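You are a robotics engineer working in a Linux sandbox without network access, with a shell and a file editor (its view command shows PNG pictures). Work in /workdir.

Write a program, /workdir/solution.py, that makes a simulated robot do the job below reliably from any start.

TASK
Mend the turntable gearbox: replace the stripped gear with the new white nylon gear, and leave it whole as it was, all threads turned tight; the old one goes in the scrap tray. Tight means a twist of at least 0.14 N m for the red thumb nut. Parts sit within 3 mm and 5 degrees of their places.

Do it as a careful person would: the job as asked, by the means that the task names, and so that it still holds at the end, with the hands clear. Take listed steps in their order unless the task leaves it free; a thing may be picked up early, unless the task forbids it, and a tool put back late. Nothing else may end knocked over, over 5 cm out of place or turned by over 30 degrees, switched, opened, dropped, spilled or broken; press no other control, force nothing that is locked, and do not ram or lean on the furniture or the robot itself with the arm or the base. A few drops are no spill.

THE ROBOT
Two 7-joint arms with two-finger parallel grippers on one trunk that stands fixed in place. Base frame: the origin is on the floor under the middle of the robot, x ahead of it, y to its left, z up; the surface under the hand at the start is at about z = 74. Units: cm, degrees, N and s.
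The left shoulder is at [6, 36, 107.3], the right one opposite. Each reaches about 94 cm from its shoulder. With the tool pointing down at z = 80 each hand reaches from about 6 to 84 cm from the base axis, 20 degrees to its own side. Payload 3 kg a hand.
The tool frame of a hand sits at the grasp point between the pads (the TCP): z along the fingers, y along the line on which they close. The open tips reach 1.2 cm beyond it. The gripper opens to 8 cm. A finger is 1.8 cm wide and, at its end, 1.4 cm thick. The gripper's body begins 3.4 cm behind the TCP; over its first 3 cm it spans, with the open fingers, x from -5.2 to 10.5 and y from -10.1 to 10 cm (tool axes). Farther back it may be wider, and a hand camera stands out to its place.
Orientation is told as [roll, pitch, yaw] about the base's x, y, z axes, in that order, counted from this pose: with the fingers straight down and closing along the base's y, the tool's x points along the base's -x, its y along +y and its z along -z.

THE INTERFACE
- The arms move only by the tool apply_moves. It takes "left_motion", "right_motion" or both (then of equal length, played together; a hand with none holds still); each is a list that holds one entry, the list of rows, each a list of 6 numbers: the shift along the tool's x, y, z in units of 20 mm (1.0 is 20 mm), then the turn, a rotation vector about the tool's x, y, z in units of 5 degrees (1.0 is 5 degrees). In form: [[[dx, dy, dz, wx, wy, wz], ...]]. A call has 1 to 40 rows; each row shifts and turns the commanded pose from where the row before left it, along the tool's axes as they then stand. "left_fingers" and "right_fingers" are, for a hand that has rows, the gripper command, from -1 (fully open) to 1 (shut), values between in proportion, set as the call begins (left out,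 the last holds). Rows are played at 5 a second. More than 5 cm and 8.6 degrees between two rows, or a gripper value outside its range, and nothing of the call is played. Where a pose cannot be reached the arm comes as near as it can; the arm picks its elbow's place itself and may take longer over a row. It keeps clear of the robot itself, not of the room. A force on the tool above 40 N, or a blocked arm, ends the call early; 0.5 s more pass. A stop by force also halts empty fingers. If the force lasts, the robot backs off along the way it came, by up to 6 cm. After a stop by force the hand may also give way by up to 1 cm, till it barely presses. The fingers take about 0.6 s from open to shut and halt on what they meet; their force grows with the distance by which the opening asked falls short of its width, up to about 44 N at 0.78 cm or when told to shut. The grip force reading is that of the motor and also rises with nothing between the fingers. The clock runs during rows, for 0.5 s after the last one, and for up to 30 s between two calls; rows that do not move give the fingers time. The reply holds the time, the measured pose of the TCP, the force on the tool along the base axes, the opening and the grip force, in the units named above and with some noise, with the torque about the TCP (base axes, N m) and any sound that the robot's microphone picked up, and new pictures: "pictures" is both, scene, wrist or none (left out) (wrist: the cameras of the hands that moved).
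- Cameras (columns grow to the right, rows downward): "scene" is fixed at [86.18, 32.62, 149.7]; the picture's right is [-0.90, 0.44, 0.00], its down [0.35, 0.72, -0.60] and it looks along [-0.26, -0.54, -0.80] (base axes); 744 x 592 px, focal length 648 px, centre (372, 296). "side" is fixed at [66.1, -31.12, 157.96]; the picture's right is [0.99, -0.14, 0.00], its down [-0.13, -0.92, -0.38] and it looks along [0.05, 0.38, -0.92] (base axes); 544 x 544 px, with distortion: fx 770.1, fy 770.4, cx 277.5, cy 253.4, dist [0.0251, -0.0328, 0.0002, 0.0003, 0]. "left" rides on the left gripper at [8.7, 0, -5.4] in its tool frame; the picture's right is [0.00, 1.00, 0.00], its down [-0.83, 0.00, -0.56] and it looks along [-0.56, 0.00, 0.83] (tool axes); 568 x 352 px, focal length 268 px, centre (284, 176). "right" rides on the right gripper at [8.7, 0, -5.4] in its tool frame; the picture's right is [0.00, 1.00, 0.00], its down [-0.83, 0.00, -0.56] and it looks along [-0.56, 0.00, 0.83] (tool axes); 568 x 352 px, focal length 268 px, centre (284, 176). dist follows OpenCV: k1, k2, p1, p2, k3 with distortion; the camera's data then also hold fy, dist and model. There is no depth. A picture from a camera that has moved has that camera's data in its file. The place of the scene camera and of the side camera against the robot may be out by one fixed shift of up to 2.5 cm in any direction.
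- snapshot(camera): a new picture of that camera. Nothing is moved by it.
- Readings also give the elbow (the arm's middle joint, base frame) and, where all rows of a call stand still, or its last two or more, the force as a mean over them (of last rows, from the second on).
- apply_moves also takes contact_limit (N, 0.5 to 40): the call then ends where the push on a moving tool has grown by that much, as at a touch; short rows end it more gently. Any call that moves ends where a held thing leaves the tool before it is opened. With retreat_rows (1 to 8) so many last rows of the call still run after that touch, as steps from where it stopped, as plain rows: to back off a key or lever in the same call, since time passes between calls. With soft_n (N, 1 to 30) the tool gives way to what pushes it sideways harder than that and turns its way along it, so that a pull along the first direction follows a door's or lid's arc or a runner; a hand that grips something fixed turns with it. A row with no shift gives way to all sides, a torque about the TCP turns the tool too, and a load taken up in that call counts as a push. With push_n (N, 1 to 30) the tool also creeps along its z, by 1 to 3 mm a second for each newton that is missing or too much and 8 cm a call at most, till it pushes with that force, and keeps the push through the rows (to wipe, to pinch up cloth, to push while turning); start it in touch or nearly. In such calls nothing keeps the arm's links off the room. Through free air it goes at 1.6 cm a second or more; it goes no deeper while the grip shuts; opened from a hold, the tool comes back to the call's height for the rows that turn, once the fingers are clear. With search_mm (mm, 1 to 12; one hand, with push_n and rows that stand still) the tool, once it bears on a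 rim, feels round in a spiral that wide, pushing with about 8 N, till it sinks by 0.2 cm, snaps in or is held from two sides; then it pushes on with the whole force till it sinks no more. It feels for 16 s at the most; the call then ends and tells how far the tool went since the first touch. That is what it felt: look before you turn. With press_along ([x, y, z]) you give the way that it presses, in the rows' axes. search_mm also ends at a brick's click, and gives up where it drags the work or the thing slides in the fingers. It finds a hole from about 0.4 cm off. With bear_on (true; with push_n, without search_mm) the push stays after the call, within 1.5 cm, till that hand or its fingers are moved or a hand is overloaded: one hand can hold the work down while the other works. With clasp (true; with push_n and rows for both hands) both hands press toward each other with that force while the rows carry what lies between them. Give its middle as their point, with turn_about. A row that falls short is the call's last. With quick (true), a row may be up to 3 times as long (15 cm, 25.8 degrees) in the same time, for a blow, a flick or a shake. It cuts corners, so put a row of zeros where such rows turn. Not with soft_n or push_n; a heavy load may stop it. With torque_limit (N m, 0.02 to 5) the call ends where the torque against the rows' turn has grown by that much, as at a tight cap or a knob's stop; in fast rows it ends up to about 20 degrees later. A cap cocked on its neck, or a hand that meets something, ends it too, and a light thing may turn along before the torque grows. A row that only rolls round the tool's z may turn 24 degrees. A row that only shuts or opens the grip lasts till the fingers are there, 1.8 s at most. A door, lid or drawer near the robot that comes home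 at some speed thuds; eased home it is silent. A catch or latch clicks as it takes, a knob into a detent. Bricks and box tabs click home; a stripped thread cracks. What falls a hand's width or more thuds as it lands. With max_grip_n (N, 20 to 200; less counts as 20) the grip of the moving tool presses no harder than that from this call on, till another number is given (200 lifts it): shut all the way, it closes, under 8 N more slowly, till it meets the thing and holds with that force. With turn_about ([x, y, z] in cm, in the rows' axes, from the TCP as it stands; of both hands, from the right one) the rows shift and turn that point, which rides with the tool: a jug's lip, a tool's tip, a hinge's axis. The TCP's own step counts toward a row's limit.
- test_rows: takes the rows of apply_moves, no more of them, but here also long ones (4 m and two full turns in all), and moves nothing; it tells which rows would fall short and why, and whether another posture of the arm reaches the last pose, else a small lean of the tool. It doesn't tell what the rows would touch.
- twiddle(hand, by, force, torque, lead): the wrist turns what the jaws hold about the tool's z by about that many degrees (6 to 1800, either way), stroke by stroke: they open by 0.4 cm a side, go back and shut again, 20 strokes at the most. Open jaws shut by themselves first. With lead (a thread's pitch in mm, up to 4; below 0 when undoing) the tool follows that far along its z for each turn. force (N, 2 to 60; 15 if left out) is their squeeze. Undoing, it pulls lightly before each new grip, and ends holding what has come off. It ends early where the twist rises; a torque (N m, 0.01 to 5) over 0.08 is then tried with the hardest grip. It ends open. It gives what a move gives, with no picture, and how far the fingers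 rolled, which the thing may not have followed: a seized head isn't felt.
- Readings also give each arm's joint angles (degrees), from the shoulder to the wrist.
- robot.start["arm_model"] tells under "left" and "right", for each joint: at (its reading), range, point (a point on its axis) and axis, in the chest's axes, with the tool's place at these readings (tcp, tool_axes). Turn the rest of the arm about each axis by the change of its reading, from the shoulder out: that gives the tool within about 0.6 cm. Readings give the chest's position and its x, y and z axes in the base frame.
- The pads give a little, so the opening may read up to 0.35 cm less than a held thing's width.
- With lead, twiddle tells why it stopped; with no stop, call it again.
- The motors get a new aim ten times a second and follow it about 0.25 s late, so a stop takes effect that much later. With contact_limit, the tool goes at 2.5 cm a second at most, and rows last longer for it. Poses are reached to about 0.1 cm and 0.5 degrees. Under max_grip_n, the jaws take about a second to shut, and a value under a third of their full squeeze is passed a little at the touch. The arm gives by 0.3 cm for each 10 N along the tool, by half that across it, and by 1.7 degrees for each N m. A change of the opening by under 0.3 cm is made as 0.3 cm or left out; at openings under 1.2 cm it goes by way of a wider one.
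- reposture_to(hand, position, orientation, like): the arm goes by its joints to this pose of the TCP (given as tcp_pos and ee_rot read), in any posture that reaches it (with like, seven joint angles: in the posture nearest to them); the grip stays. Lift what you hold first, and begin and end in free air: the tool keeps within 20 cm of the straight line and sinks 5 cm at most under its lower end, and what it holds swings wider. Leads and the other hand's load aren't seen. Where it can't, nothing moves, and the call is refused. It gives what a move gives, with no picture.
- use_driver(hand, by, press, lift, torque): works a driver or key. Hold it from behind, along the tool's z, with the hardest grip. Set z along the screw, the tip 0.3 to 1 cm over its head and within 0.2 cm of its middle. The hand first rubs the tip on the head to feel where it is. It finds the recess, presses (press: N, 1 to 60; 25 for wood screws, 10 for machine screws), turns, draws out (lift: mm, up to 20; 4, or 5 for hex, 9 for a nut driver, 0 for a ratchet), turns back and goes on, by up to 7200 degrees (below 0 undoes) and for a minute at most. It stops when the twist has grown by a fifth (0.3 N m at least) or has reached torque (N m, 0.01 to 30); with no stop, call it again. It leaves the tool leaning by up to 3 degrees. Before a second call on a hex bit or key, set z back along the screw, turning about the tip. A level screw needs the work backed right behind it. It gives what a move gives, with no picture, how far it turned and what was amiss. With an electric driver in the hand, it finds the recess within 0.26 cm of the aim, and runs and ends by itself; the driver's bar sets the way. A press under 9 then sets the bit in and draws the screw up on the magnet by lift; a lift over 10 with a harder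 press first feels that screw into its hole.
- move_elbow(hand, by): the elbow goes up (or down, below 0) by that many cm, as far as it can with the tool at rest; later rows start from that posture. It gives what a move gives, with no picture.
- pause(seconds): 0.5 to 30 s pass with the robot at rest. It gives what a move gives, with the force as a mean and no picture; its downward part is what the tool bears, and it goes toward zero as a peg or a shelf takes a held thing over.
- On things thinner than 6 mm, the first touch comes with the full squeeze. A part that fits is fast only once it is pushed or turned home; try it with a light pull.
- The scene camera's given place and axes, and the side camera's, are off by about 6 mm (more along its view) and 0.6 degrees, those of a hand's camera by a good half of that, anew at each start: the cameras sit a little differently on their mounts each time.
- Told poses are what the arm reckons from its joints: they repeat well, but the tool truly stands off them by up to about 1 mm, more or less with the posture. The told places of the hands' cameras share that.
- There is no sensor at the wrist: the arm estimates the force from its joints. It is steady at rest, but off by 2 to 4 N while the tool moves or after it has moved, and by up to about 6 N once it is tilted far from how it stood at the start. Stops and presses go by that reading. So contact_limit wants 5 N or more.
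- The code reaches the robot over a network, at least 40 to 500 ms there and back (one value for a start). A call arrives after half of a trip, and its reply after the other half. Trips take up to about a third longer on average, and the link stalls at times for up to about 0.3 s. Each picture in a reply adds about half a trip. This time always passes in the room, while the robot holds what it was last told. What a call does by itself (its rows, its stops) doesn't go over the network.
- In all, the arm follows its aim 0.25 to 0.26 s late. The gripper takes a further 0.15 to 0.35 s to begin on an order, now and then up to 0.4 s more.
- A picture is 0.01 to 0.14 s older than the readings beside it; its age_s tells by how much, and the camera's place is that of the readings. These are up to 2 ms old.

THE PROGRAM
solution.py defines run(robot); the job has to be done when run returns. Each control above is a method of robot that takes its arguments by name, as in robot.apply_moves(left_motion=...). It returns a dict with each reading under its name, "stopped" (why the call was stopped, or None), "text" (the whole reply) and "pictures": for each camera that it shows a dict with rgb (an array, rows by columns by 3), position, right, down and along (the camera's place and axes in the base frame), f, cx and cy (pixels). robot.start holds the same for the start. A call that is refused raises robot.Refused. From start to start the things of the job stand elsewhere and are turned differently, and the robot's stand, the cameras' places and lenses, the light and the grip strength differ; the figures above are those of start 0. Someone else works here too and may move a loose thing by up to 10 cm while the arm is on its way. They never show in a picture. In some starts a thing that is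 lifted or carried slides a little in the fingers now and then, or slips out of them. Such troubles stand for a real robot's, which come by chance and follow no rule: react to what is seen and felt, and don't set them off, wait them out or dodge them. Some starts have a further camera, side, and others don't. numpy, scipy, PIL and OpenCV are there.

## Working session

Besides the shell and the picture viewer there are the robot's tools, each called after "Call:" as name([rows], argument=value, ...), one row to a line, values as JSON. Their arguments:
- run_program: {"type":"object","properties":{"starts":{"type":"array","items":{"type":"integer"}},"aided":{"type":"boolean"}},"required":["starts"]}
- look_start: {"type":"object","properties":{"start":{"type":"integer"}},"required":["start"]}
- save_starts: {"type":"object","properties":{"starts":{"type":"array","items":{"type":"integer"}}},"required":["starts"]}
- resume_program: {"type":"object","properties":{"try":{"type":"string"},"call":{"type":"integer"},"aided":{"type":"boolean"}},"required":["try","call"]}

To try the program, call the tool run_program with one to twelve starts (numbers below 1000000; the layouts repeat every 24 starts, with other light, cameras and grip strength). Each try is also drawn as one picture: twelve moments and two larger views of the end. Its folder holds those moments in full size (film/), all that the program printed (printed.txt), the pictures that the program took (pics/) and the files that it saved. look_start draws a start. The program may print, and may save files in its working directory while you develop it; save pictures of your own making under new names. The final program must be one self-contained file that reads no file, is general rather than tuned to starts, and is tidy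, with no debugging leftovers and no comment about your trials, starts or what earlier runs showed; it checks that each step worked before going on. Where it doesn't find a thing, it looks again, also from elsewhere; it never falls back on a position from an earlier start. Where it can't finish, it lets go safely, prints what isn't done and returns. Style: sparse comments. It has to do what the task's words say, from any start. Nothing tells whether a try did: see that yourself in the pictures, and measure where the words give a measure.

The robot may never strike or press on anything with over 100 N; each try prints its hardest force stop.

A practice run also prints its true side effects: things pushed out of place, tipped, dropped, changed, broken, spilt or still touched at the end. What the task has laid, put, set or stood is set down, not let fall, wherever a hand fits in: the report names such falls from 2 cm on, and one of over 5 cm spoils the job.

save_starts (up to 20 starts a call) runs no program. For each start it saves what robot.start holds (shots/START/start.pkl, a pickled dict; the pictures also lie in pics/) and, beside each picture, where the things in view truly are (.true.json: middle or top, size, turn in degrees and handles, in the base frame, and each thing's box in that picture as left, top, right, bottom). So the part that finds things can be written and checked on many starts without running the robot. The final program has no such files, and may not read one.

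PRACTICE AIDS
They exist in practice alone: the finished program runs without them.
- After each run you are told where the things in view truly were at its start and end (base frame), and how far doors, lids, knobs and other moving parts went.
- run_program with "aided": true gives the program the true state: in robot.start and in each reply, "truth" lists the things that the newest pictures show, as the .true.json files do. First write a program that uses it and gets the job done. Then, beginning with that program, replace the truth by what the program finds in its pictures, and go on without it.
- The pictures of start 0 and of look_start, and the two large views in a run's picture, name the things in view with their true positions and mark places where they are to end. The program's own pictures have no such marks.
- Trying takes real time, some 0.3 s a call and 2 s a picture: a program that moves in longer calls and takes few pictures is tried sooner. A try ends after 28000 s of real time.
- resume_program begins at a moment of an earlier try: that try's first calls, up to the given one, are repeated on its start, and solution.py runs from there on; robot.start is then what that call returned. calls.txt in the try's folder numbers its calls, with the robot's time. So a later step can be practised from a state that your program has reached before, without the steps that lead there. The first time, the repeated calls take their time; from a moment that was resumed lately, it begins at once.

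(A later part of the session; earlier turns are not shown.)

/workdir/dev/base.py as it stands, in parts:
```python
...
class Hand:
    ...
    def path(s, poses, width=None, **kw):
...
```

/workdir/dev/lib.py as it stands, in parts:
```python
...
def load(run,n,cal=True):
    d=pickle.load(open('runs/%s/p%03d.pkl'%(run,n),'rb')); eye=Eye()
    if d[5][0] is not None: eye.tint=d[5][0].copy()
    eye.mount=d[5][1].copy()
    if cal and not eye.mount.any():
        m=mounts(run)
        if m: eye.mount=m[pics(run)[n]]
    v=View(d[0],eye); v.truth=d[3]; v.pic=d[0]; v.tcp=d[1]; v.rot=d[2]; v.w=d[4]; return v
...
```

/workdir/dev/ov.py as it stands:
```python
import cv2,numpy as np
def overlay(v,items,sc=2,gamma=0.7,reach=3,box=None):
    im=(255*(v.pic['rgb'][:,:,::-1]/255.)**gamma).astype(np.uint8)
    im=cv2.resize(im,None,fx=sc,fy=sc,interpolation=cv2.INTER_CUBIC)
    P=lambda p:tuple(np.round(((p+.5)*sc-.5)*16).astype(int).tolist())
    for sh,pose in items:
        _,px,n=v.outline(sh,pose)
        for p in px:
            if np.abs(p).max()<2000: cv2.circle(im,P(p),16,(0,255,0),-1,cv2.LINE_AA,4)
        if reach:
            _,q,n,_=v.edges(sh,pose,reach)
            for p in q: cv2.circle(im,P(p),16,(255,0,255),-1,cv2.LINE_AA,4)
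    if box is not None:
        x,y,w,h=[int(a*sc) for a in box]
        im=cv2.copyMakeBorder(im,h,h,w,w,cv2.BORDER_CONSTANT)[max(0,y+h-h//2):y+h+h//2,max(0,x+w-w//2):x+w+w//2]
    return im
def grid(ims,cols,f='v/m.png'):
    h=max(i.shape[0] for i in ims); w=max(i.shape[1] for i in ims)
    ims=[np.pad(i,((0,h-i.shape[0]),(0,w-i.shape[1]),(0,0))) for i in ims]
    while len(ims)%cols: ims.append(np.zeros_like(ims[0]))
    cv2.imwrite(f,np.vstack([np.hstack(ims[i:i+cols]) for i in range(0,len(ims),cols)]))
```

Call:
run_program(starts=[66,67,68,69,70,71,72,73,74,75,76,77])

```text
start 66: the program ran to its end; ended at 1340 s after 628 calls; force stops 0; side effects: none; picture: runs/045_start66/film.png
truly, at the start (base frame, cm): gearbox case middle [67.0, -4.8, 77.4], turned -5.0 degrees; brass gear middle [63.8, -6.3, 78.4], turned -5.0 degrees; white nylon gear middle [74.1, 14.4, 75.0], turned 2.0 degrees; black gear middle [70.5, -6.9, 78.4], turned -5.0 degrees; gearbox cover middle [66.8, -6.6, 79.8], turned -5.0 degrees; red thumb nut middle [59.7, -6.0, 80.9], turned -5.0 degrees; red thumb nut middle [74.0, -7.2, 80.9], turned -5.0 degrees; stripped gear middle [67.1, -6.6, 78.4], turned -5.0 degrees; scrap tray top [71.7, -20.4, 74.4], turned -95.0 degrees; orange t-shirt middle [76.5, -36.5, 76.6], its own corners (two of the hem, then the upper outer ends) [[77.9, -26.6, 74.2], [70.8, -41.6, 74.2], [73.5, -42.6, 75.6], [82.7, -31.9, 74.1]], the middle of its top edge [74.1, -48.8, 74.8], 20% lying open; blue t-shirt middle [74.5, 28.4, 76.6], its own corners (two of the hem, then the upper outer ends) [[65.7, 33.1, 74.2], [77.3, 21.3, 74.2], [79.2, 23.5, 75.6], [72.3, 35.8, 74.1]], the middle of its top edge [85.2, 22.0, 74.8],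 20% lying open; scrap tray middle [71.7, -20.4, 75.4], turned -95.0 degrees
truly, at the end (base frame, cm): gearbox case middle [67.0, -4.8, 77.4], turned -5.0 degrees; brass gear middle [63.9, -6.4, 78.4], turned -5.0 degrees; white nylon gear middle [67.2, -6.6, 78.4], turned -44.0 degrees; black gear middle [70.5, -6.9, 78.4], turned -5.0 degrees; gearbox cover middle [66.9, -6.7, 79.8], turned -5.0 degrees; red thumb nut middle [59.7, -6.0, 80.9], turned 69.0 degrees; red thumb nut middle [74.0, -7.2, 80.9], turned -13.0 degrees; stripped gear middle [71.7, -20.4, 75.4], turned -75.0 degrees; scrap tray top [71.7, -20.4, 74.4], turned -95.0 degrees; blue t-shirt middle [74.5, 28.4, 76.6], its own corners (two of the hem, then the upper outer ends) [[65.7, 33.1, 74.2], [77.3, 21.3, 74.2], [79.2, 23.5, 75.6], [72.3, 35.8, 74.1]], the middle of its top edge [85.2, 22.0, 74.8], 20% lying open; orange t-shirt middle [76.5, -36.5, 76.6], its own corners (two of the hem, then the upper outer ends) [[77.9, -26.6, 74.2], [70.8, -41.6, 74.2], [73.5, -42.6, 75.6], [82.7, -31.9, 74.1]], the middle of its top edge [74.1, -48.8, 74.8], 20% lying open; scrap tray middle [71.7, -20.4, 75.4], turned -95.0 degrees

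start 67: the program ran to its end; ended at 1396 s after 679 calls; force stops 0; side effects: none; picture: runs/045_start67/film.png
truly, at the start (base frame, cm): gearbox case middle [69.9, -3.9, 77.4], turned 23.0 degrees; brass gear middle [67.8, -6.7, 78.4], turned 23.0 degrees; white nylon gear middle [72.6, 8.4, 75.0], turned -33.0 degrees; black gear middle [74.0, -4.1, 78.4], turned 23.0 degrees; gearbox cover middle [70.5, -5.6, 79.8], turned 23.0 degrees; red thumb nut middle [63.9, -8.3, 80.9], turned 23.0 degrees; red thumb nut middle [77.2, -2.8, 80.9], turned 23.0 degrees; stripped gear middle [70.8, -5.4, 78.4], turned 23.0 degrees; scrap tray top [68.3, -20.2, 74.4], turned -82.0 degrees; scrap tray middle [68.3, -20.2, 75.4], turned -82.0 degrees; blue t-shirt middle [74.5, 28.4, 76.6], its own corners (two of the hem, then the upper outer ends) [[65.7, 33.1, 74.2], [77.3, 21.3, 74.2], [79.2, 23.5, 75.6], [72.3, 35.8, 74.1]], the middle of its top edge [85.2, 22.0, 74.8], 20% lying open; orange t-shirt middle [76.5, -36.5, 76.6], its own corners (two of the hem, then the upper outer ends) [[77.9, -26.6, 74.2], [70.8, -41.6, 74.2], [73.5, -42.6, 75.6], [82.7, -31.9, 74.1]], the middle of its top edge [74.1, -48.8, 74.8], 20% lying open
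truly, at the end (base frame, cm): gearbox case middle [69.8, -3.8, 77.4], turned 23.0 degrees; brass gear middle [67.8, -6.6, 78.4], turned 23.0 degrees; white nylon gear middle [70.8, -5.3, 78.4], turned -67.0 degrees; black gear middle [73.9, -4.0, 78.4], turned 23.0 degrees; gearbox cover middle [70.5, -5.5, 79.8], turned 22.0 degrees; red thumb nut middle [63.9, -8.2, 80.9], turned -2.0 degrees; red thumb nut middle [77.2, -2.7, 80.9], turned -48.0 degrees; stripped gear middle [68.0, -20.2, 75.4], turned -60.0 degrees; scrap tray top [68.3, -20.2, 74.4], turned -82.0 degrees; scrap tray middle [68.3, -20.2, 75.4], turned -82.0 degrees; blue t-shirt middle [74.5, 28.4, 76.6], its own corners (two of the hem, then the upper outer ends) [[65.7, 33.1, 74.2], [77.3, 21.3, 74.2], [79.2, 23.5, 75.6], [72.3, 35.8, 74.1]], the middle of its top edge [85.2, 22.0, 74.8], 20% lying open; orange t-shirt middle [76.5, -36.5, 76.6], its own corners (two of the hem, then the upper outer ends) [[77.9, -26.6, 74.2], [70.8, -41.6, 74.2], [73.5, -42.6, 75.6], [82.7, -31.9, 74.1]], the middle of its top edge [74.1, -48.8, 74.8], 20% lying open; folded teal t-shirt middle [73.4, 53.1, 77.1], turned -89.0 degrees; folded teal t-shirt middle [73.7, 52.3, 75.0], turned -91.0 degrees

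start 68: the program ran to its end; ended at 1266 s after 678 calls; force stops 0; side effects: none; picture: runs/045_start68/film.png
truly, at the start (base frame, cm): gearbox case middle [75.2, -5.2, 77.4], turned -1.0 degrees; brass gear middle [72.2, -7.0, 78.4], turned -1.0 degrees; white nylon gear middle [76.3, 6.0, 75.0], turned 8.0 degrees; black gear middle [78.9, -7.1, 78.4], turned -1.0 degrees; gearbox cover middle [75.2, -7.0, 79.8], turned -1.0 degrees; red thumb nut middle [68.0, -6.9, 80.9], turned -1.0 degrees; red thumb nut middle [82.4, -7.2, 80.9], turned -1.0 degrees; stripped gear middle [75.5, -7.0, 78.4], turned -1.0 degrees; scrap tray top [83.3, -20.8, 74.4], turned -100.0 degrees; blue t-shirt middle [79.5, 23.4, 76.6], its own corners (two of the hem, then the upper outer ends) [[70.7, 28.1, 74.2], [82.3, 16.3, 74.2], [84.2, 18.5, 75.6], [77.3, 30.8, 74.1]], the middle of its top edge [90.2, 17.0, 74.8], 20% lying open; folded teal t-shirt middle [78.4, 48.1, 77.1], turned -89.0 degrees; folded teal t-shirt middle [78.7, 47.3, 75.0], turned -91.0 degrees
truly, at the end (base frame, cm): gearbox case middle [75.2, -5.3, 77.4], turned -1.0 degrees; brass gear middle [72.1, -7.0, 78.4], turned -1.0 degrees; white nylon gear middle [75.4, -7.1, 78.4], turned -51.0 degrees; black gear middle [78.8, -7.2, 78.4], turned -1.0 degrees; gearbox cover middle [75.1, -7.1, 79.8], turned -1.0 degrees; red thumb nut middle [67.9, -7.0, 80.9], turned -13.0 degrees; red thumb nut middle [82.3, -7.2, 80.9], turned 87.0 degrees; stripped gear middle [82.8, -20.6, 75.4], turned -59.0 degrees; scrap tray top [83.4, -20.8, 74.4], turned -100.0 degrees; folded teal t-shirt middle [78.4, 48.1, 77.1], turned -89.0 degrees; blue t-shirt middle [79.5, 23.4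, 76.6], its own corners (two of the hem, then the upper outer ends) [[70.7, 28.1, 74.2], [82.3, 16.3, 74.2], [84.2, 18.5, 75.6], [77.3, 30.8, 74.1]], the middle of its top edge [90.2, 17.0, 74.8], 20% lying open; orange t-shirt middle [81.5, -41.5, 76.6], its own corners (two of the hem, then the upper outer ends) [[82.9, -31.6, 74.2], [75.8, -46.6, 74.2], [78.5, -47.6, 75.6], [87.7, -36.9, 74.1]], the middle of its top edge [79.1, -53.8, 74.8], 20% lying open; folded teal t-shirt middle [78.7, 47.3, 75.0], turned -91.0 degrees; scrap tray middle [83.4, -20.8, 75.4], turned -100.0 degrees

start 69: the program ran to its end; ended at 1261 s after 676 calls; force stops 0; side effects: none; picture: runs/045_start69/film.png
truly, at the start (base frame, cm): gearbox case middle [66.1, 0.9, 77.4], turned 21.0 degrees; brass gear middle [63.9, -1.8, 78.4], turned 21.0 degrees; white nylon gear middle [73.5, 14.5, 75.0], turned -22.0 degrees; black gear middle [70.2, 0.5, 78.4], turned 21.0 degrees; gearbox cover middle [66.7, -0.8, 79.8], turned 21.0 degrees; red thumb nut middle [59.9, -3.3, 80.9], turned 21.0 degrees; red thumb nut middle [73.4, 1.7, 80.9], turned 21.0 degrees; stripped gear middle [67.0, -0.7, 78.4], turned 21.0 degrees; scrap tray top [68.2, -17.2, 74.4], turned -72.0 degrees; scrap tray middle [68.2, -17.2, 75.4], turned -72.0 degrees; orange t-shirt middle [76.5, -31.5, 76.6], its own corners (two of the hem, then the upper outer ends) [[77.9, -21.6, 74.2], [70.8, -36.6, 74.2], [73.5, -37.6, 75.6], [82.7, -26.9, 74.1]], the middle of its top edge [74.1, -43.8, 74.8], 20% lying open; blue t-shirt middle [74.5, 33.4, 76.6], its own corners (two of the hem, then the upper outer ends) [[65.7, 38.1, 74.2], [77.3, 26.3, 74.2], [79.2, 28.5, 75.6], [72.3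, 40.8, 74.1]], the middle of its top edge [85.2, 27.0, 74.8], 20% lying open
truly, at the end (base frame, cm): gearbox case middle [66.1, 1.1, 77.4], turned 20.0 degrees; brass gear middle [63.8, -1.7, 78.4], turned 20.0 degrees; white nylon gear middle [66.9, -0.5, 78.4], turned 1.0 degrees; black gear middle [70.1, 0.7, 78.4], turned 20.0 degrees; gearbox cover middle [66.7, -0.6, 79.8], turned 20.0 degrees; red thumb nut middle [59.9, -3.1, 80.9], turned 9.0 degrees; red thumb nut middle [73.4, 1.9, 80.9], turned -7.0 degrees; stripped gear middle [68.1, -17.1, 75.4], turned -60.0 degrees; scrap tray top [68.2, -17.2, 74.4], turned -72.0 degrees; blue t-shirt middle [74.5, 33.4, 76.6], its own corners (two of the hem, then the upper outer ends) [[65.7, 38.1, 74.2], [77.3, 26.3, 74.2], [79.2, 28.5, 75.6], [72.3, 40.8, 74.1]], the middle of its top edge [85.2, 27.0, 74.8], 20% lying open; scrap tray middle [68.2, -17.2, 75.4], turned -72.0 degrees; orange t-shirt middle [76.5, -31.5, 76.6], its own corners (two of the hem, then the upper outer ends) [[77.9, -21.6, 74.2], [70.8, -36.6, 74.2], [73.5, -37.6, 75.6], [82.7, -26.9, 74.1]], the middle of its top edge [74.1, -43.8, 74.8], 20% lying open; folded teal t-shirt middle [73.4, 58.1, 77.1], turned -89.0 degrees; folded teal t-shirt middle [73.7, 57.3, 75.0], turned -91.0 degrees

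start 70: the program ran to its end; ended at 1343 s after 619 calls; force stops 0; side effects: none; picture: runs/045_start70/film.png
truly, at the start (base frame, cm): gearbox case middle [68.4, -9.1, 77.4], turned 5.0 degrees; brass gear middle [65.6, -11.1, 78.4], turned 5.0 degrees; white nylon gear middle [74.3, 6.4, 75.0], turned -11.0 degrees; black gear middle [72.2, -10.6, 78.4], turned 5.0 degrees; gearbox cover middle [68.5, -10.9, 79.8], turned 5.0 degrees; red thumb nut middle [61.4, -11.5, 80.9], turned 5.0 degrees; red thumb nut middle [75.7, -10.3, 80.9], turned 5.0 degrees; stripped gear middle [68.8, -10.9, 78.4], turned 5.0 degrees; scrap tray top [68.9, -28.2, 74.4], turned -97.0 degrees; blue t-shirt middle [74.5, 23.4, 76.6], its own corners (two of the hem, then the upper outer ends) [[65.7, 28.1, 74.2], [77.3, 16.3, 74.2], [79.2, 18.5, 75.6], [72.3, 30.8, 74.1]], the middle of its top edge [85.2, 17.0, 74.8], 20% lying open; scrap tray middle [68.9, -28.2, 75.4], turned -97.0 degrees; orange t-shirt middle [76.5, -41.5, 76.6], its own corners (two of the hem, then the upper outer ends) [[77.9, -31.6, 74.2], [70.8, -46.6, 74.2], [73.5, -47.6, 75.6], [82.7, -36.9, 74.1]], the middle of its top edge [74.1, -53.8, 74.8], 20% lying open; folded teal t-shirt middle [73.4, 48.1, 77.1], turned -89.0 degrees; rack jaw middle [88.5, 2.5, 76.5], turned 165.0 degrees; folded teal t-shirt middle [73.7, 47.3, 75.0], turned -91.0 degrees
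truly, at the end (base frame, cm): gearbox case middle [68.5, -9.1, 77.4], turned 4.0 degrees; brass gear middle [65.7, -11.1, 78.4], turned 5.0 degrees; white nylon gear middle [69.0, -10.8, 78.4], turned -56.0 degrees; black gear middle [72.3, -10.6, 78.4], turned 4.0 degrees; gearbox cover middle [68.6, -10.9, 79.8], turned 4.0 degrees; red thumb nut middle [61.5, -11.4, 80.9], turned -13.0 degrees; red thumb nut middle [75.8, -10.3, 80.9], turned -54.0 degrees; stripped gear middle [68.8, -28.1, 75.4], turned -60.0 degrees; scrap tray top [68.9, -28.2, 74.4], turned -97.0 degrees; scrap tray middle [68.9, -28.2, 75.4], turned -97.0 degrees; folded teal t-shirt middle [73.4, 48.1, 77.1], turned -89.0 degrees; blue t-shirt middle [74.5, 23.4, 76.6], its own corners (two of the hem, then the upper outer ends) [[65.7, 28.1, 74.2], [77.3, 16.3, 74.2], [79.2, 18.5, 75.6], [72.3, 30.8, 74.1]], the middle of its top edge [85.2, 17.0, 74.8], 20% lying open; orange t-shirt middle [76.5, -41.5, 76.6], its own corners (two of the hem, then the upper outer ends) [[77.9, -31.6, 74.2], [70.8, -46.6, 74.2], [73.5, -47.6, 75.6], [82.7, -36.9, 74.1]], the middle of its top edge [74.1, -53.8, 74.8], 20% lying open; folded teal t-shirt middle [73.7, 47.3, 75.0], turned -91.0 degrees

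start 71: the program ran to its end; ended at 2007 s after 1193 calls; force stops 0; side effects: none; picture: runs/045_start71/film.png
truly, at the start (base frame, cm): gearbox case middle [65.4, 5.2, 77.4], turned 10.0 degrees; brass gear middle [62.7, 2.9, 78.4], turned 10.0 degrees; white nylon gear middle [75.1, 23.8, 75.0], turned -16.0 degrees; black gear middle [69.3, 4.1, 78.4], turned 10.0 degrees; gearbox cover middle [65.7, 3.4, 79.8], turned 10.0 degrees; red thumb nut middle [58.6, 2.1, 80.9], turned 10.0 degrees; red thumb nut middle [72.8, 4.8, 80.9], turned 10.0 degrees; stripped gear middle [66.0, 3.5, 78.4], turned 10.0 degrees; scrap tray top [68.1, -12.4, 74.4], turned -89.0 degrees; orange t-shirt middle [76.5, -26.5, 76.6], its own corners (two of the hem, then the upper outer ends) [[77.9, -16.6, 74.2], [70.8, -31.6, 74.2], [73.5, -32.6, 75.6], [82.7, -21.9, 74.1]], the middle of its top edge [74.1, -38.8, 74.8], 20% lying open; scrap tray middle [68.1, -12.4, 75.4], turned -89.0 degrees; blue t-shirt middle [74.5, 38.4, 76.6], its own corners (two of the hem, then the upper outer ends) [[65.7, 43.1, 74.2], [77.3, 31.3, 74.2], [79.2, 33.5, 75.6], [72.3, 45.8, 74.1]], the middle of its top edge [85.2, 32.0, 74.8], 20% lying open
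truly, at the end (base frame, cm): gearbox case middle [65.4, 5.3, 77.4], turned 11.0 degrees; brass gear middle [62.8, 2.9, 78.4], turned 11.0 degrees; white nylon gear middle [68.5, 22.1, 75.0], turned -11.0 degrees; black gear middle [69.4, 4.2, 78.4], turned 10.0 degrees; gearbox cover middle [61.9, 23.3, 74.8], turned 19.0 degrees; red thumb nut middle [66.2, 12.7, 74.8], turned -103.0 degrees; red thumb nut middle [72.8, 13.8, 74.8], turned 110.0 degrees; stripped gear middle [68.0, -12.3, 75.4], turned -60.0 degrees; scrap tray top [68.1, -12.4, 74.4], turned -89.0 degrees; blue t-shirt middle [74.5, 38.4, 76.6], its own corners (two of the hem, then the upper outer ends) [[65.7, 43.1, 74.2], [77.3, 31.3, 74.2], [79.2, 33.5, 75.6], [72.3, 45.8, 74.1]], the middle of its top edge [85.2, 32.0, 74.8], 20% lying open; orange t-shirt middle [76.5, -26.5, 76.6], its own corners (two of the hem, then the upper outer ends) [[77.9, -16.6, 74.2], [70.8, -31.6, 74.2], [73.5, -32.6, 75.6], [82.7, -21.9, 74.1]], the middle of its top edge [74.1, -38.8, 74.8], 20% lying open; scrap tray middle [68.1, -12.4, 75.4], turned -89.0 degrees; folded teal t-shirt middle [73.4, 63.1, 77.1], turned -89.0 degrees; folded teal t-shirt middle [73.7, 62.3, 75.0], turned -91.0 degrees
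Stopped because the new gear is not to be found. Not done: fit the new gear, put the cover on, put the first nut on tight, put the second nut on tight, put the gearbox back in its place.

start 72: the program ran to its end; ended at 1494 s after 718 calls; force stops 0; side effects: none; picture: runs/045_start72/film.png
truly, at the start (base frame, cm): gearbox case middle [79.3, -4.3, 77.4], turned 3.0 degrees; brass gear middle [76.4, -6.3, 78.4], turned 3.0 degrees; white nylon gear middle [76.8, 10.8, 75.0], turned -8.0 degrees; black gear middle [83.1, -5.9, 78.4], turned 3.0 degrees; gearbox cover middle [79.4, -6.1, 79.8], turned 3.0 degrees; red thumb nut middle [72.2, -6.5, 80.9], turned 3.0 degrees; red thumb nut middle [86.6, -5.8, 80.9], turned 3.0 degrees; stripped gear middle [79.7, -6.1, 78.4], turned 3.0 degrees; scrap tray top [79.2, -19.2, 74.4], turned -90.0 degrees; orange t-shirt middle [76.5, -36.5, 76.6], its own corners (two of the hem, then the upper outer ends) [[77.9, -26.6, 74.2], [70.8, -41.6, 74.2], [73.5, -42.6, 75.6], [82.7, -31.9, 74.1]], the middle of its top edge [74.1, -48.8, 74.8], 20% lying open; scrap tray middle [79.2, -19.2, 75.4], turned -90.0 degrees; blue t-shirt middle [74.5, 28.4, 76.6], its own corners (two of the hem, then the upper outer ends) [[65.7, 33.1, 74.2], [77.3, 21.3, 74.2], [79.2, 23.5, 75.6], [72.3, 35.8, 74.1]], the middle of its top edge [85.2, 22.0, 74.8], 20% lying open
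truly, at the end (base frame, cm): gearbox case middle [79.3, -4.3, 77.4], turned 3.0 degrees; brass gear middle [76.4, -6.2, 78.4], turned 3.0 degrees; white nylon gear middle [79.7, -6.1, 78.4], turned 43.0 degrees; black gear middle [83.1, -5.9, 78.4], turned 3.0 degrees; gearbox cover middle [79.4, -6.1, 79.8], turned 3.0 degrees; red thumb nut middle [72.2, -6.5, 80.9], turned -28.0 degrees; red thumb nut middle [86.6, -5.7, 80.9], turned -3.0 degrees; stripped gear middle [79.0, -19.3, 75.4], turned -74.0 degrees; scrap tray top [79.2, -19.2, 74.4], turned -90.0 degrees; blue t-shirt middle [74.5, 28.4, 76.6], its own corners (two of the hem, then the upper outer ends) [[65.7, 33.1, 74.2], [77.3, 21.3, 74.2], [79.2, 23.5, 75.6], [72.3, 35.8, 74.1]], the middle of its top edge [85.2, 22.0, 74.8], 20% lying open; orange t-shirt middle [76.5, -36.5, 76.6], its own corners (two of the hem, then the upper outer ends) [[77.9, -26.6, 74.2], [70.8, -41.6, 74.2], [73.5, -42.6, 75.6], [82.7, -31.9, 74.1]], the middle of its top edge [74.1, -48.8, 74.8], 20% lying open; scrap tray middle [79.2, -19.2, 75.4], turned -90.0 degrees

start 73: the program ran to its end; ended at 1343 s after 660 calls; force stops 0; side effects: none; picture: runs/045_start73/film.png
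truly, at the start (base frame, cm): gearbox case middle [66.6, -4.0, 77.4], turned -15.0 degrees; brass gear middle [63.2, -5.0, 78.4], turned -15.0 degrees; white nylon gear middle [78.6, 9.5, 75.0], turned 0.0 degrees; black gear middle [69.7, -6.7, 78.4], turned -15.0 degrees; gearbox cover middle [66.1, -5.8, 79.8], turned -15.0 degrees; red thumb nut middle [59.2, -3.9, 80.9], turned -15.0 degrees; red thumb nut middle [73.1, -7.6, 80.9], turned -15.0 degrees; stripped gear middle [66.4, -5.8, 78.4], turned -15.0 degrees; scrap tray top [71.9, -18.5, 74.4], turned -88.0 degrees; blue t-shirt middle [74.5, 28.4, 76.6], its own corners (two of the hem, then the upper outer ends) [[65.7, 33.1, 74.2], [77.3, 21.3, 74.2], [79.2, 23.5, 75.6], [72.3, 35.8, 74.1]], the middle of its top edge [85.2, 22.0, 74.8], 20% lying open; orange t-shirt middle [76.5, -36.5, 76.6], its own corners (two of the hem, then the upper outer ends) [[77.9, -26.6, 74.2], [70.8, -41.6, 74.2], [73.5, -42.6, 75.6], [82.7, -31.9, 74.1]], the middle of its top edge [74.1, -48.8, 74.8], 20% lying open; scrap tray middle [71.9, -18.5, 75.4], turned -88.0 degrees; rack jaw middle [88.5, 7.5, 76.5], turned 165.0 degrees; folded teal t-shirt middle [73.4, 53.1, 77.1], turned -89.0 degrees
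truly, at the end (base frame, cm): gearbox case middle [66.6, -3.9, 77.4], turned -15.0 degrees; brass gear middle [63.3, -4.9, 78.4], turned -15.0 degrees; white nylon gear middle [66.4, -5.7, 78.4], turned -115.0 degrees; black gear middle [69.7, -6.6, 78.4], turned -15.0 degrees; gearbox cover middle [66.1, -5.7, 79.8], turned -15.0 degrees; red thumb nut middle [59.2, -3.8, 80.9], turned -52.0 degrees; red thumb nut middle [73.1, -7.5, 80.9], turned -23.0 degrees; stripped gear middle [70.7, -19.0, 75.4], turned -15.0 degrees; scrap tray top [71.9, -18.5, 74.4], turned -88.0 degrees; blue t-shirt middle [74.5, 28.4, 76.6], its own corners (two of the hem, then the upper outer ends) [[65.7, 33.1, 74.2], [77.3, 21.3, 74.2], [79.2, 23.5, 75.6], [72.3, 35.8, 74.1]], the middle of its top edge [85.2, 22.0, 74.8], 20% lying open; orange t-shirt middle [76.5, -36.5, 76.6], its own corners (two of the hem, then the upper outer ends) [[77.9, -26.6, 74.2], [70.8, -41.6, 74.2], [73.5, -42.6, 75.6], [82.7, -31.9, 74.1]], the middle of its top edge [74.1, -48.8, 74.8], 20% lying open; scrap tray middle [71.9, -18.5, 75.4], turned -88.0 degrees

start 74: the program ran to its end; ended at 1157 s after 636 calls; force stops 0; side effects: none; picture: runs/045_start74/film.png
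truly, at the start (base frame, cm): gearbox case middle [66.8, -0.7, 77.4], turned -14.0 degrees; brass gear middle [63.4, -1.7, 78.4], turned -14.0 degrees; white nylon gear middle [75.5, 11.2, 75.0], turned 19.0 degrees; black gear middle [70.0, -3.3, 78.4], turned -14.0 degrees; gearbox cover middle [66.4, -2.5, 79.8], turned -14.0 degrees; red thumb nut middle [59.4, -0.8, 80.9], turned -14.0 degrees; red thumb nut middle [73.4, -4.1, 80.9], turned -14.0 degrees; stripped gear middle [66.7, -2.5, 78.4], turned -14.0 degrees; scrap tray top [70.7, -14.8, 74.4], turned 15.0 degrees; blue t-shirt middle [74.5, 28.4, 76.6], its own corners (two of the hem, then the upper outer ends) [[65.7, 33.1, 74.2], [77.3, 21.3, 74.2], [79.2, 23.5, 75.6], [72.3, 35.8, 74.1]], the middle of its top edge [85.2, 22.0, 74.8], 20% lying open; scrap tray middle [70.7, -14.8, 75.4], turned 15.0 degrees; orange t-shirt middle [76.5, -36.5, 76.6], its own corners (two of the hem, then the upper outer ends) [[77.9, -26.6, 74.2], [70.8, -41.6, 74.2], [73.5, -42.6, 75.6], [82.7, -31.9, 74.1]], the middle of its top edge [74.1, -48.8, 74.8], 20% lying open; folded teal t-shirt middle [73.4, 53.1, 77.1], turned -89.0 degrees; rack jaw middle [88.5, 7.5, 76.5], turned 165.0 degrees; folded teal t-shirt middle [73.7, 52.3, 75.0], turned -91.0 degrees
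truly, at the end (base frame, cm): gearbox case middle [66.7, -0.8, 77.4], turned -14.0 degrees; brass gear middle [63.4, -1.9, 78.4], turned -13.0 degrees; white nylon gear middle [66.6, -2.6, 78.4], turned -113.0 degrees; black gear middle [69.9, -3.4, 78.4], turned -14.0 degrees; gearbox cover middle [66.3, -2.6, 79.8], turned -14.0 degrees; red thumb nut middle [59.3, -0.9, 80.9], turned 117.0 degrees; red thumb nut middle [73.3, -4.2, 80.9], turned -18.0 degrees; stripped gear middle [70.7, -14.8, 75.4], turned 30.0 degrees; scrap tray top [70.7, -14.8, 74.4], turned 15.0 degrees; blue t-shirt middle [74.5, 28.4, 76.6], its own corners (two of the hem, then the upper outer ends) [[65.7, 33.1, 74.2], [77.3, 21.3, 74.2], [79.2, 23.5, 75.6], [72.3, 35.8, 74.1]], the middle of its top edge [85.2, 22.0, 74.8], 20% lying open; orange t-shirt middle [76.5, -36.5, 76.6], its own corners (two of the hem, then the upper outer ends) [[77.9, -26.6, 74.2], [70.8, -41.6, 74.2], [73.5, -42.6, 75.6], [82.7, -31.9, 74.1]], the middle of its top edge [74.1, -48.8, 74.8], 20% lying open; folded teal t-shirt middle [73.4, 53.1, 77.1], turned -89.0 degrees; scrap tray middle [70.7, -14.8, 75.4], turned 15.0 degrees; folded teal t-shirt middle [73.7, 52.3, 75.0], turned -91.0 degrees

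start 75: the program ran to its end; ended at 1294 s after 628 calls; force stops 0; side effects: none; picture: runs/045_start75/film.png
truly, at the start (base frame, cm): gearbox case middle [62.1, 3.8, 77.4], turned 58.0 degrees; brass gear middle [62.1, 0.3, 78.4], turned 58.0 degrees; white nylon gear middle [77.9, 7.6, 75.0], turned 14.0 degrees; black gear middle [65.6, 6.0, 78.4], turned 58.0 degrees; gearbox cover middle [63.7, 2.8, 79.8], turned 58.0 degrees; red thumb nut middle [59.9, -3.3, 80.9], turned 58.0 degrees; red thumb nut middle [67.5, 9.0, 80.9], turned 58.0 degrees; stripped gear middle [63.8, 3.1, 78.4], turned 58.0 degrees; scrap tray top [71.8, -16.4, 74.4], turned -21.0 degrees; scrap tray middle [71.8, -16.4, 75.4], turned -21.0 degrees; orange t-shirt middle [76.5, -36.5, 76.6], its own corners (two of the hem, then the upper outer ends) [[77.9, -26.6, 74.2], [70.8, -41.6, 74.2], [73.5, -42.6, 75.6], [82.7, -31.9, 74.1]], the middle of its top edge [74.1, -48.8, 74.8], 20% lying open; blue t-shirt middle [74.5, 28.4, 76.6], its own corners (two of the hem, then the upper outer ends) [[65.7, 33.1, 74.2], [77.3, 21.3, 74.2], [79.2, 23.5, 75.6], [72.3, 35.8, 74.1]], the middle of its top edge [85.2, 22.0, 74.8], 20% lying open; folded teal t-shirt middle [73.4, 53.1, 77.1], turned -89.0 degrees; folded teal t-shirt middle [73.7, 52.3, 75.0], turned -91.0 degrees
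truly, at the end (base frame, cm): gearbox case middle [62.2, 3.7, 77.4], turned 58.0 degrees; brass gear middle [62.1, 0.2, 78.4], turned 58.0 degrees; white nylon gear middle [63.9, 3.0, 78.4], turned 38.0 degrees; black gear middle [65.7, 5.9, 78.4], turned 58.0 degrees; gearbox cover middle [63.7, 2.7, 79.8], turned 58.0 degrees; red thumb nut middle [60.0, -3.4, 80.9], turned 38.0 degrees; red thumb nut middle [67.5, 8.9, 80.9], turned 61.0 degrees; stripped gear middle [71.8, -16.2, 75.4], turned -30.0 degrees; scrap tray top [71.8, -16.4, 74.4], turned -21.0 degrees; blue t-shirt middle [74.5, 28.4, 76.6], its own corners (two of the hem, then the upper outer ends) [[65.7, 33.1, 74.2], [77.3, 21.3, 74.2], [79.2, 23.5, 75.6], [72.3, 35.8, 74.1]], the middle of its top edge [85.2, 22.0, 74.8], 20% lying open; orange t-shirt middle [76.5, -36.5, 76.6], its own corners (two of the hem, then the upper outer ends) [[77.9, -26.6, 74.2], [70.8, -41.6, 74.2], [73.5, -42.6, 75.6], [82.7, -31.9, 74.1]], the middle of its top edge [74.1, -48.8, 74.8], 20% lying open; scrap tray middle [71.8, -16.4, 75.4], turned -21.0 degrees; folded teal t-shirt middle [73.4, 53.1, 77.1], turned -89.0 degrees; folded teal t-shirt middle [73.7, 52.3, 75.0], turned -91.0 degrees

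start 76: the program ran to its end; ended at 1272 s after 688 calls; force stops 0; side effects: none; picture: runs/045_start76/film.png
truly, at the start (base frame, cm): gearbox case middle [72.4, 6.7, 77.4], turned -32.0 degrees; brass gear middle [68.9, 6.7, 78.4], turned -32.0 degrees; white nylon gear middle [84.1, 21.1, 75.0], turned 13.0 degrees; black gear middle [74.6, 3.2, 78.4], turned -32.0 degrees; gearbox cover middle [71.5, 5.2, 79.8], turned -32.0 degrees; red thumb nut middle [65.3, 8.9, 80.9], turned -32.0 degrees; red thumb nut middle [77.6, 1.4, 80.9], turned -32.0 degrees; stripped gear middle [71.7, 5.0, 78.4], turned -32.0 degrees; scrap tray top [74.1, -12.0, 74.4], turned -106.0 degrees; blue t-shirt middle [79.5, 38.4, 76.6], its own corners (two of the hem, then the upper outer ends) [[70.7, 43.1, 74.2], [82.3, 31.3, 74.2], [84.2, 33.5, 75.6], [77.3, 45.8, 74.1]], the middle of its top edge [90.2, 32.0, 74.8], 20% lying open; scrap tray middle [74.1, -12.0, 75.4], turned -106.0 degrees; rack jaw middle [93.5, 17.5, 76.5], turned 165.0 degrees; orange t-shirt middle [81.5, -26.5, 76.6], its own corners (two of the hem, then the upper outer ends) [[82.9, -16.6, 74.2], [75.8, -31.6, 74.2], [78.5, -32.6, 75.6], [87.7, -21.9, 74.1]], the middle of its top edge [79.1, -38.8, 74.8], 20% lying open; folded teal t-shirt middle [78.4, 63.1, 77.1], turned -89.0 degrees
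truly, at the end (base frame, cm): gearbox case middle [72.4, 6.7, 77.4], turned -31.0 degrees; brass gear middle [68.9, 6.7, 78.4], turned -31.0 degrees; white nylon gear middle [71.8, 5.1, 78.4], turned -71.0 degrees; black gear middle [74.7, 3.3, 78.4], turned -31.0 degrees; gearbox cover middle [71.5, 5.2, 79.8], turned -32.0 degrees; red thumb nut middle [65.3, 8.9, 80.9], turned -115.0 degrees; red thumb nut middle [77.6, 1.4, 80.9], turned -179.0 degrees; stripped gear middle [74.0, -11.9, 75.4], turned -75.0 degrees; scrap tray top [74.1, -12.0, 74.4], turned -106.0 degrees; blue t-shirt middle [79.5, 38.4, 76.6], its own corners (two of the hem, then the upper outer ends) [[70.7, 43.1, 74.2], [82.3, 31.3, 74.2], [84.2, 33.5, 75.6], [77.3, 45.8, 74.1]], the middle of its top edge [90.2, 32.0, 74.8], 20% lying open; orange t-shirt middle [81.5, -26.5, 76.6], its own corners (two of the hem, then the upper outer ends) [[82.9, -16.6, 74.2], [75.8, -31.6, 74.2], [78.5, -32.6, 75.6], [87.7, -21.9, 74.1]], the middle of its top edge [79.1, -38.8, 74.8], 20% lying open; scrap tray middle [74.1, -12.0, 75.4], turned -106.0 degrees

start 77: the program ran to its end; ended at 1198 s after 620 calls; force stops 0; side effects: none; picture: runs/045_start77/film.png
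truly, at the start (base frame, cm): gearbox case middle [66.8, -9.7, 77.4], turned -17.0 degrees; brass gear middle [63.4, -10.6, 78.4], turned -17.0 degrees; white nylon gear middle [77.2, 7.3, 75.0], turned -25.0 degrees; black gear middle [69.9, -12.5, 78.4], turned -17.0 degrees; gearbox cover middle [66.3, -11.4, 79.8], turned -17.0 degrees; red thumb nut middle [59.4, -9.4, 80.9], turned -17.0 degrees; red thumb nut middle [73.2, -13.5, 80.9], turned -17.0 degrees; stripped gear middle [66.6, -11.5, 78.4], turned -17.0 degrees; scrap tray top [73.8, -24.7, 74.4], turned -93.0 degrees; blue t-shirt middle [74.5, 23.4, 76.6], its own corners (two of the hem, then the upper outer ends) [[65.7, 28.1, 74.2], [77.3, 16.3, 74.2], [79.2, 18.5, 75.6], [72.3, 30.8, 74.1]], the middle of its top edge [85.2, 17.0, 74.8], 20% lying open; rack jaw middle [88.5, 2.5, 76.5], turned 165.0 degrees; folded teal t-shirt middle [73.4, 48.1, 77.1], turned -89.0 degrees; folded teal t-shirt middle [73.7, 47.3, 75.0], turned -91.0 degrees
truly, at the end (base frame, cm): gearbox case middle [66.9, -9.7, 77.4], turned -17.0 degrees; brass gear middle [63.5, -10.6, 78.4], turned -17.0 degrees; white nylon gear middle [66.7, -11.5, 78.4], turned -87.0 degrees; black gear middle [69.9, -12.5, 78.4], turned -17.0 degrees; gearbox cover middle [66.4, -11.5, 79.8], turned -17.0 degrees; red thumb nut middle [59.5, -9.4, 80.9], turned -41.0 degrees; red thumb nut middle [73.3, -13.5, 80.9], turned -31.0 degrees; stripped gear middle [73.5, -25.7, 75.4], turned -75.0 degrees; scrap tray top [73.8, -24.7, 74.4], turned -93.0 degrees; folded teal t-shirt middle [73.4, 48.1, 77.1], turned -89.0 degrees; scrap tray middle [73.8, -24.7, 75.4], turned -93.0 degrees; blue t-shirt middle [74.5, 23.4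, 76.6], its own corners (two of the hem, then the upper outer ends) [[65.7, 28.1, 74.2], [77.3, 16.3, 74.2], [79.2, 18.5, 75.6], [72.3, 30.8, 74.1]], the middle of its top edge [85.2, 17.0, 74.8], 20% lying open; orange t-shirt middle [76.5, -41.5, 76.6], its own corners (two of the hem, then the upper outer ends) [[77.9, -31.6, 74.2], [70.8, -46.6, 74.2], [73.5, -47.6, 75.6], [82.7, -36.9, 74.1]], the middle of its top edge [74.1, -53.8, 74.8], 20% lying open; folded teal t-shirt middle [73.7, 47.3, 75.0], turned -91.0 degrees
```

View /workdir/runs/045_start71/film.png

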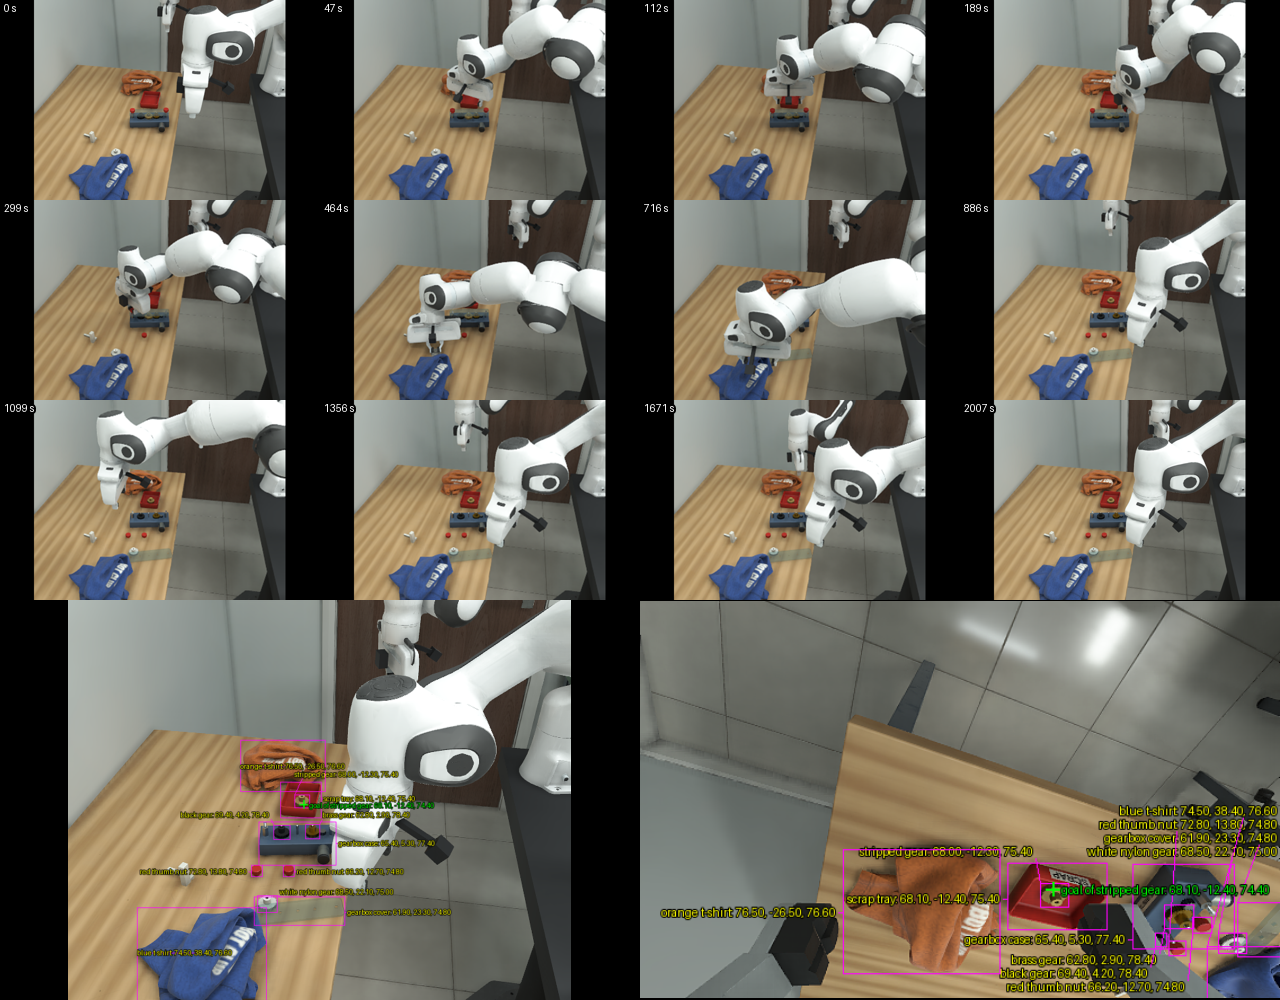

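```bash
cd /workdir; ls runs/045_start71; ls runs/045_start71/pics | wc -l; sed -n '1,3p' runs/045_start71/calls.txt | cut -c1-200; grep -n -i "left the\|stopp\|thud" runs/045_start71/calls.txt | cut -c1-220 | head
```

```text
calls.txt
film
film.png
pics
printed.txt
solution.py
654
1 2.4 s apply_moves
2 4.3 s apply_moves
3 5.3 s pause
```

```bash
cd /workdir; awk '$2>520 && $2<730 {printf "%s:%s:%s ", $1,$2,substr($4,1,3)}' runs/045_start71/calls.txt; echo; ls runs/045_start71/pics | grep png | sed -n '50,100p' | tr '\n' ' '; cat runs/045_start71/pics/$(ls runs/045_start71/pics | grep json | sed -n 70p) | head -30
```

```text
281:522.9:app 282:523.7:app 283:524.8:app 284:526.5:app 285:528.4:app 286:529.6:app 287:534.0:app 288:537.7:app 289:538.8:pau 290:538.8:sna 291:542.4:app 292:543.4:pau 293:543.5:sna 294:545.5:app 295:546.5:pau 296:546.5:sna 297:547.9:app 298:550.8:app 299:551.6:app 300:552.7:app 301:553.9:app 302:556.6:app 303:557.8:app 304:561.2:app 305:564.7:app 306:568.7:app 307:570.0:app 308:571.1:app 309:572.5:app 310:574.1:app 311:577.8:app 312:578.9:pau 313:578.9:sna 314:582.5:app 315:583.5:pau 316:583.6:sna 317:587.2:app 318:588.2:pau 319:588.3:sna 320:591.9:app 321:592.9:pau 322:593.0:sna 323:596.7:app 324:597.8:pau 325:597.8:sna 326:600.3:app 327:604.1:app 328:605.1:pau 329:605.2:sna 330:608.8:app 331:609.8:pau 332:609.8:sna 333:613.4:app 334:614.5:pau 335:614.5:sna 336:618.1:app 337:619.2:pau 338:619.2:sna 339:626.8:app 340:627.8:pau 341:627.9:sna 342:629.9:app 343:630.9:pau 344:631.0:sna 345:633.2:app 346:634.2:pau 347:634.2:sna 348:635.1:app 349:638.6:app 350:639.7:pau 351:639.7:sna 352:642.1:app 353:645.9:app 354:646.9:pau 355:646.9:sna 356:650.5:app 357:651.6:pau 358:651.6:sna 359:655.2:app 360:656.3:pau 361:656.3:sna 362:659.9:app 363:660.9:pau 364:661.0:sna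 365:670.8:app 366:675.3:app 367:679.5:app 368:684.4:app 369:686.4:app 370:687.5:app 371:688.9:app 372:690.6:app 373:693.1:app 374:694.2:pau 375:694.2:sna 376:697.8:app 377:698.9:pau 378:698.9:sna 379:702.5:app 380:703.5:pau 381:703.6:sna 382:707.2:app 383:708.2:pau 384:708.3:sna 385:711.4:app 386:712.5:pau 387:712.5:sna 388:716.3:app 389:717.4:pau 390:717.4:sna 391:721.0:app 392:722.0:pau 393:722.1:sna 394:725.7:app 395:726.7:pau 396:726.8:sna 
1071_left.png 1074_left.png 1077_left.png 1080_left.png 1083_left.png 1086_left.png 1089_left.png 1092_left.png 1095_left.png 1098_left.png 1102_left.png 1105_left.png 1108_left.png 1113_left.png 1117_right.png 1120_right.png 1123_right.png 1126_right.png 1129_right.png 1132_right.png 1135_right.png 1138_right.png 1142_left.png 1145_left.png 1148_left.png 1151_left.png 1154_left.png 1157_left.png 1160_left.png 1164_left.png 1167_left.png 1170_left.png 1173_left.png 1178_left.png 1183_left.png 1188_left.png 1191_left.png 1195_right.png 1198_right.png 1201_right.png 1204_right.png 1207_right.png 1210_right.png 1213_right.png 1216_right.png 1219_right.png 1222_right.png 1225_right.png 1232_left.png 1237_left.png 1242_left.png {"position": [71.86, -35.73, 91.87], "right": [-0.9932, -0.1167, 0.0017], "down": [-0.0956, 0.8214, 0.5623], "along": [-0.067, 0.5583, -0.827], "f": 268.2, "cx": 284.0, "cy": 176.0, "age_s": 0.03}
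```

```bash
cd /workdir; cat > dev/pl.py <<'E'
import sys,glob,json,os,re
run=sys.argv[1]; a,b=map(int,sys.argv[2:4])
fs=sorted(glob.glob('runs/%s/pics/*.json'%run),key=lambda f:int(os.path.basename(f).split('_')[0]))
out=[]
for f in fs:
    n=int(os.path.basename(f).split('_')[0])
    if a<=n<=b and 'true' not in f:
        d=json.load(open(f)); p=d['position']; al=d['along']
        tcp=[p[i]+al[i]*0.0 for i in range(3)]
        r,dn=d['right'],d['down']
        x=[-0.83*dn[i]-0.56*al[i] for i in range(3)]; z=[-0.56*dn[i]+0.83*al[i] for i in range(3)]
        tcp=[p[i]-8.7*x[i]+5.4*z[i] for i in range(3)]
        out.append('%s(%.0f,%.0f,%.0f)'%(os.path.basename(f)[:-5].replace('_left','L').replace('_right','R'),*tcp))
print(' '.join(out))
E
python dev/pl.py 045_start71 200 560; grep -n "def grid" -A12 dev/ov.py
```

```text
256L(77,13,86) 260L(74,18,86) 263L(69,15,86) 266L(71,10,86) 269L(73,20,86) 272L(71,25,86) 276L(75,28,86) 279L(79,24,86) 284L(75,24,79) 305L(64,17,86) 308L(61,22,86) 311L(57,19,86) 314L(58,14,86) 317L(66,3,86) 321L(66,4,86) 332R(68,-12,89) 335R(66,4,86) 339R(66,3,86) 357R(68,-12,89) 360R(66,-9,86) 363R(64,-14,86) 366R(69,-16,86) 369R(72,-12,86) 373R(63,19,86) 377R(63,15,86) 380R(58,15,86) 383R(57,20,86) 386R(66,4,86) 389R(66,4,86) 392R(60,18,85) 396R(60,18,78) 401R(57,20,86) 404R(57,15,86) 407R(63,15,86) 410R(62,19,86) 422L(66,19,86) 425L(65,23,86) 428L(69,26,86) 431L(72,22,86) 434L(73,35,86) 438L(69,38,86) 441L(65,34,86) 444L(68,30,86) 447L(58,32,100) 450L(72,22,100) 453L(58,18,100) 456L(58,4,100) 460R(58,-32,100) 463R(72,-22,100) 467R(58,-18,100) 470R(58,-4,100) 473R(69,-19,87) 476R(67,-24,87) 479R(71,-27,87) 482R(74,-23,87) 486L(82,15,86) 490L(83,19,86) 493L(83,23,86) 496L(83,20,86) 499L(73,35,86) 502L(69,38,86) 505L(65,35,86) 508L(68,30,86) 511L(58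,32,100) 514L(72,22,100) 518L(58,18,100) 521L(58,4,100) 524L(72,6,100) 527L(48,12,100) 530L(72,40,100) 534R(58,-32,100) 537R(72,-22,100) 540R(58,-18,100) 543R(58,-4,100) 546R(72,-6,100) 549R(48,-12,100) 553R(72,-40,100) 556R(69,-20,87) 559R(67,-24,87)
17:def grid(ims,cols,f='v/m.png'):
18-    h=max(i.shape[0] for i in ims); w=max(i.shape[1] for i in ims)
19-    ims=[np.pad(i,((0,h-i.shape[0]),(0,w-i.shape[1]),(0,0))) for i in ims]
20-    while len(ims)%cols: ims.append(np.zeros_like(ims[0]))
21-    cv2.imwrite(f,np.vstack([np.hstack(ims[i:i+cols]) for i in range(0,len(ims),cols)]))
```

```bash
cd /workdir; cat > dev/pv.py <<'E'
import sys,glob,cv2,numpy as np
sys.path.insert(0,'dev')
from ov import grid
run=sys.argv[1]; ims=[]
for n in sys.argv[3:]:
    f=glob.glob('runs/%s/pics/%03d_*.png'%(run,int(n)))[0]
    im=cv2.imread(f); im=(255*(im/255.)**0.8).astype(np.uint8); cv2.putText(im,f.split('/')[-1],(3,14),0,0.5,(255,255,255),1,cv2.LINE_AA); ims.append(im)
grid(ims,int(sys.argv[2]))
E
python dev/pv.py 045_start71 3 373 392 396 401 404 410 422 425 428
```

```text
(no output)
```

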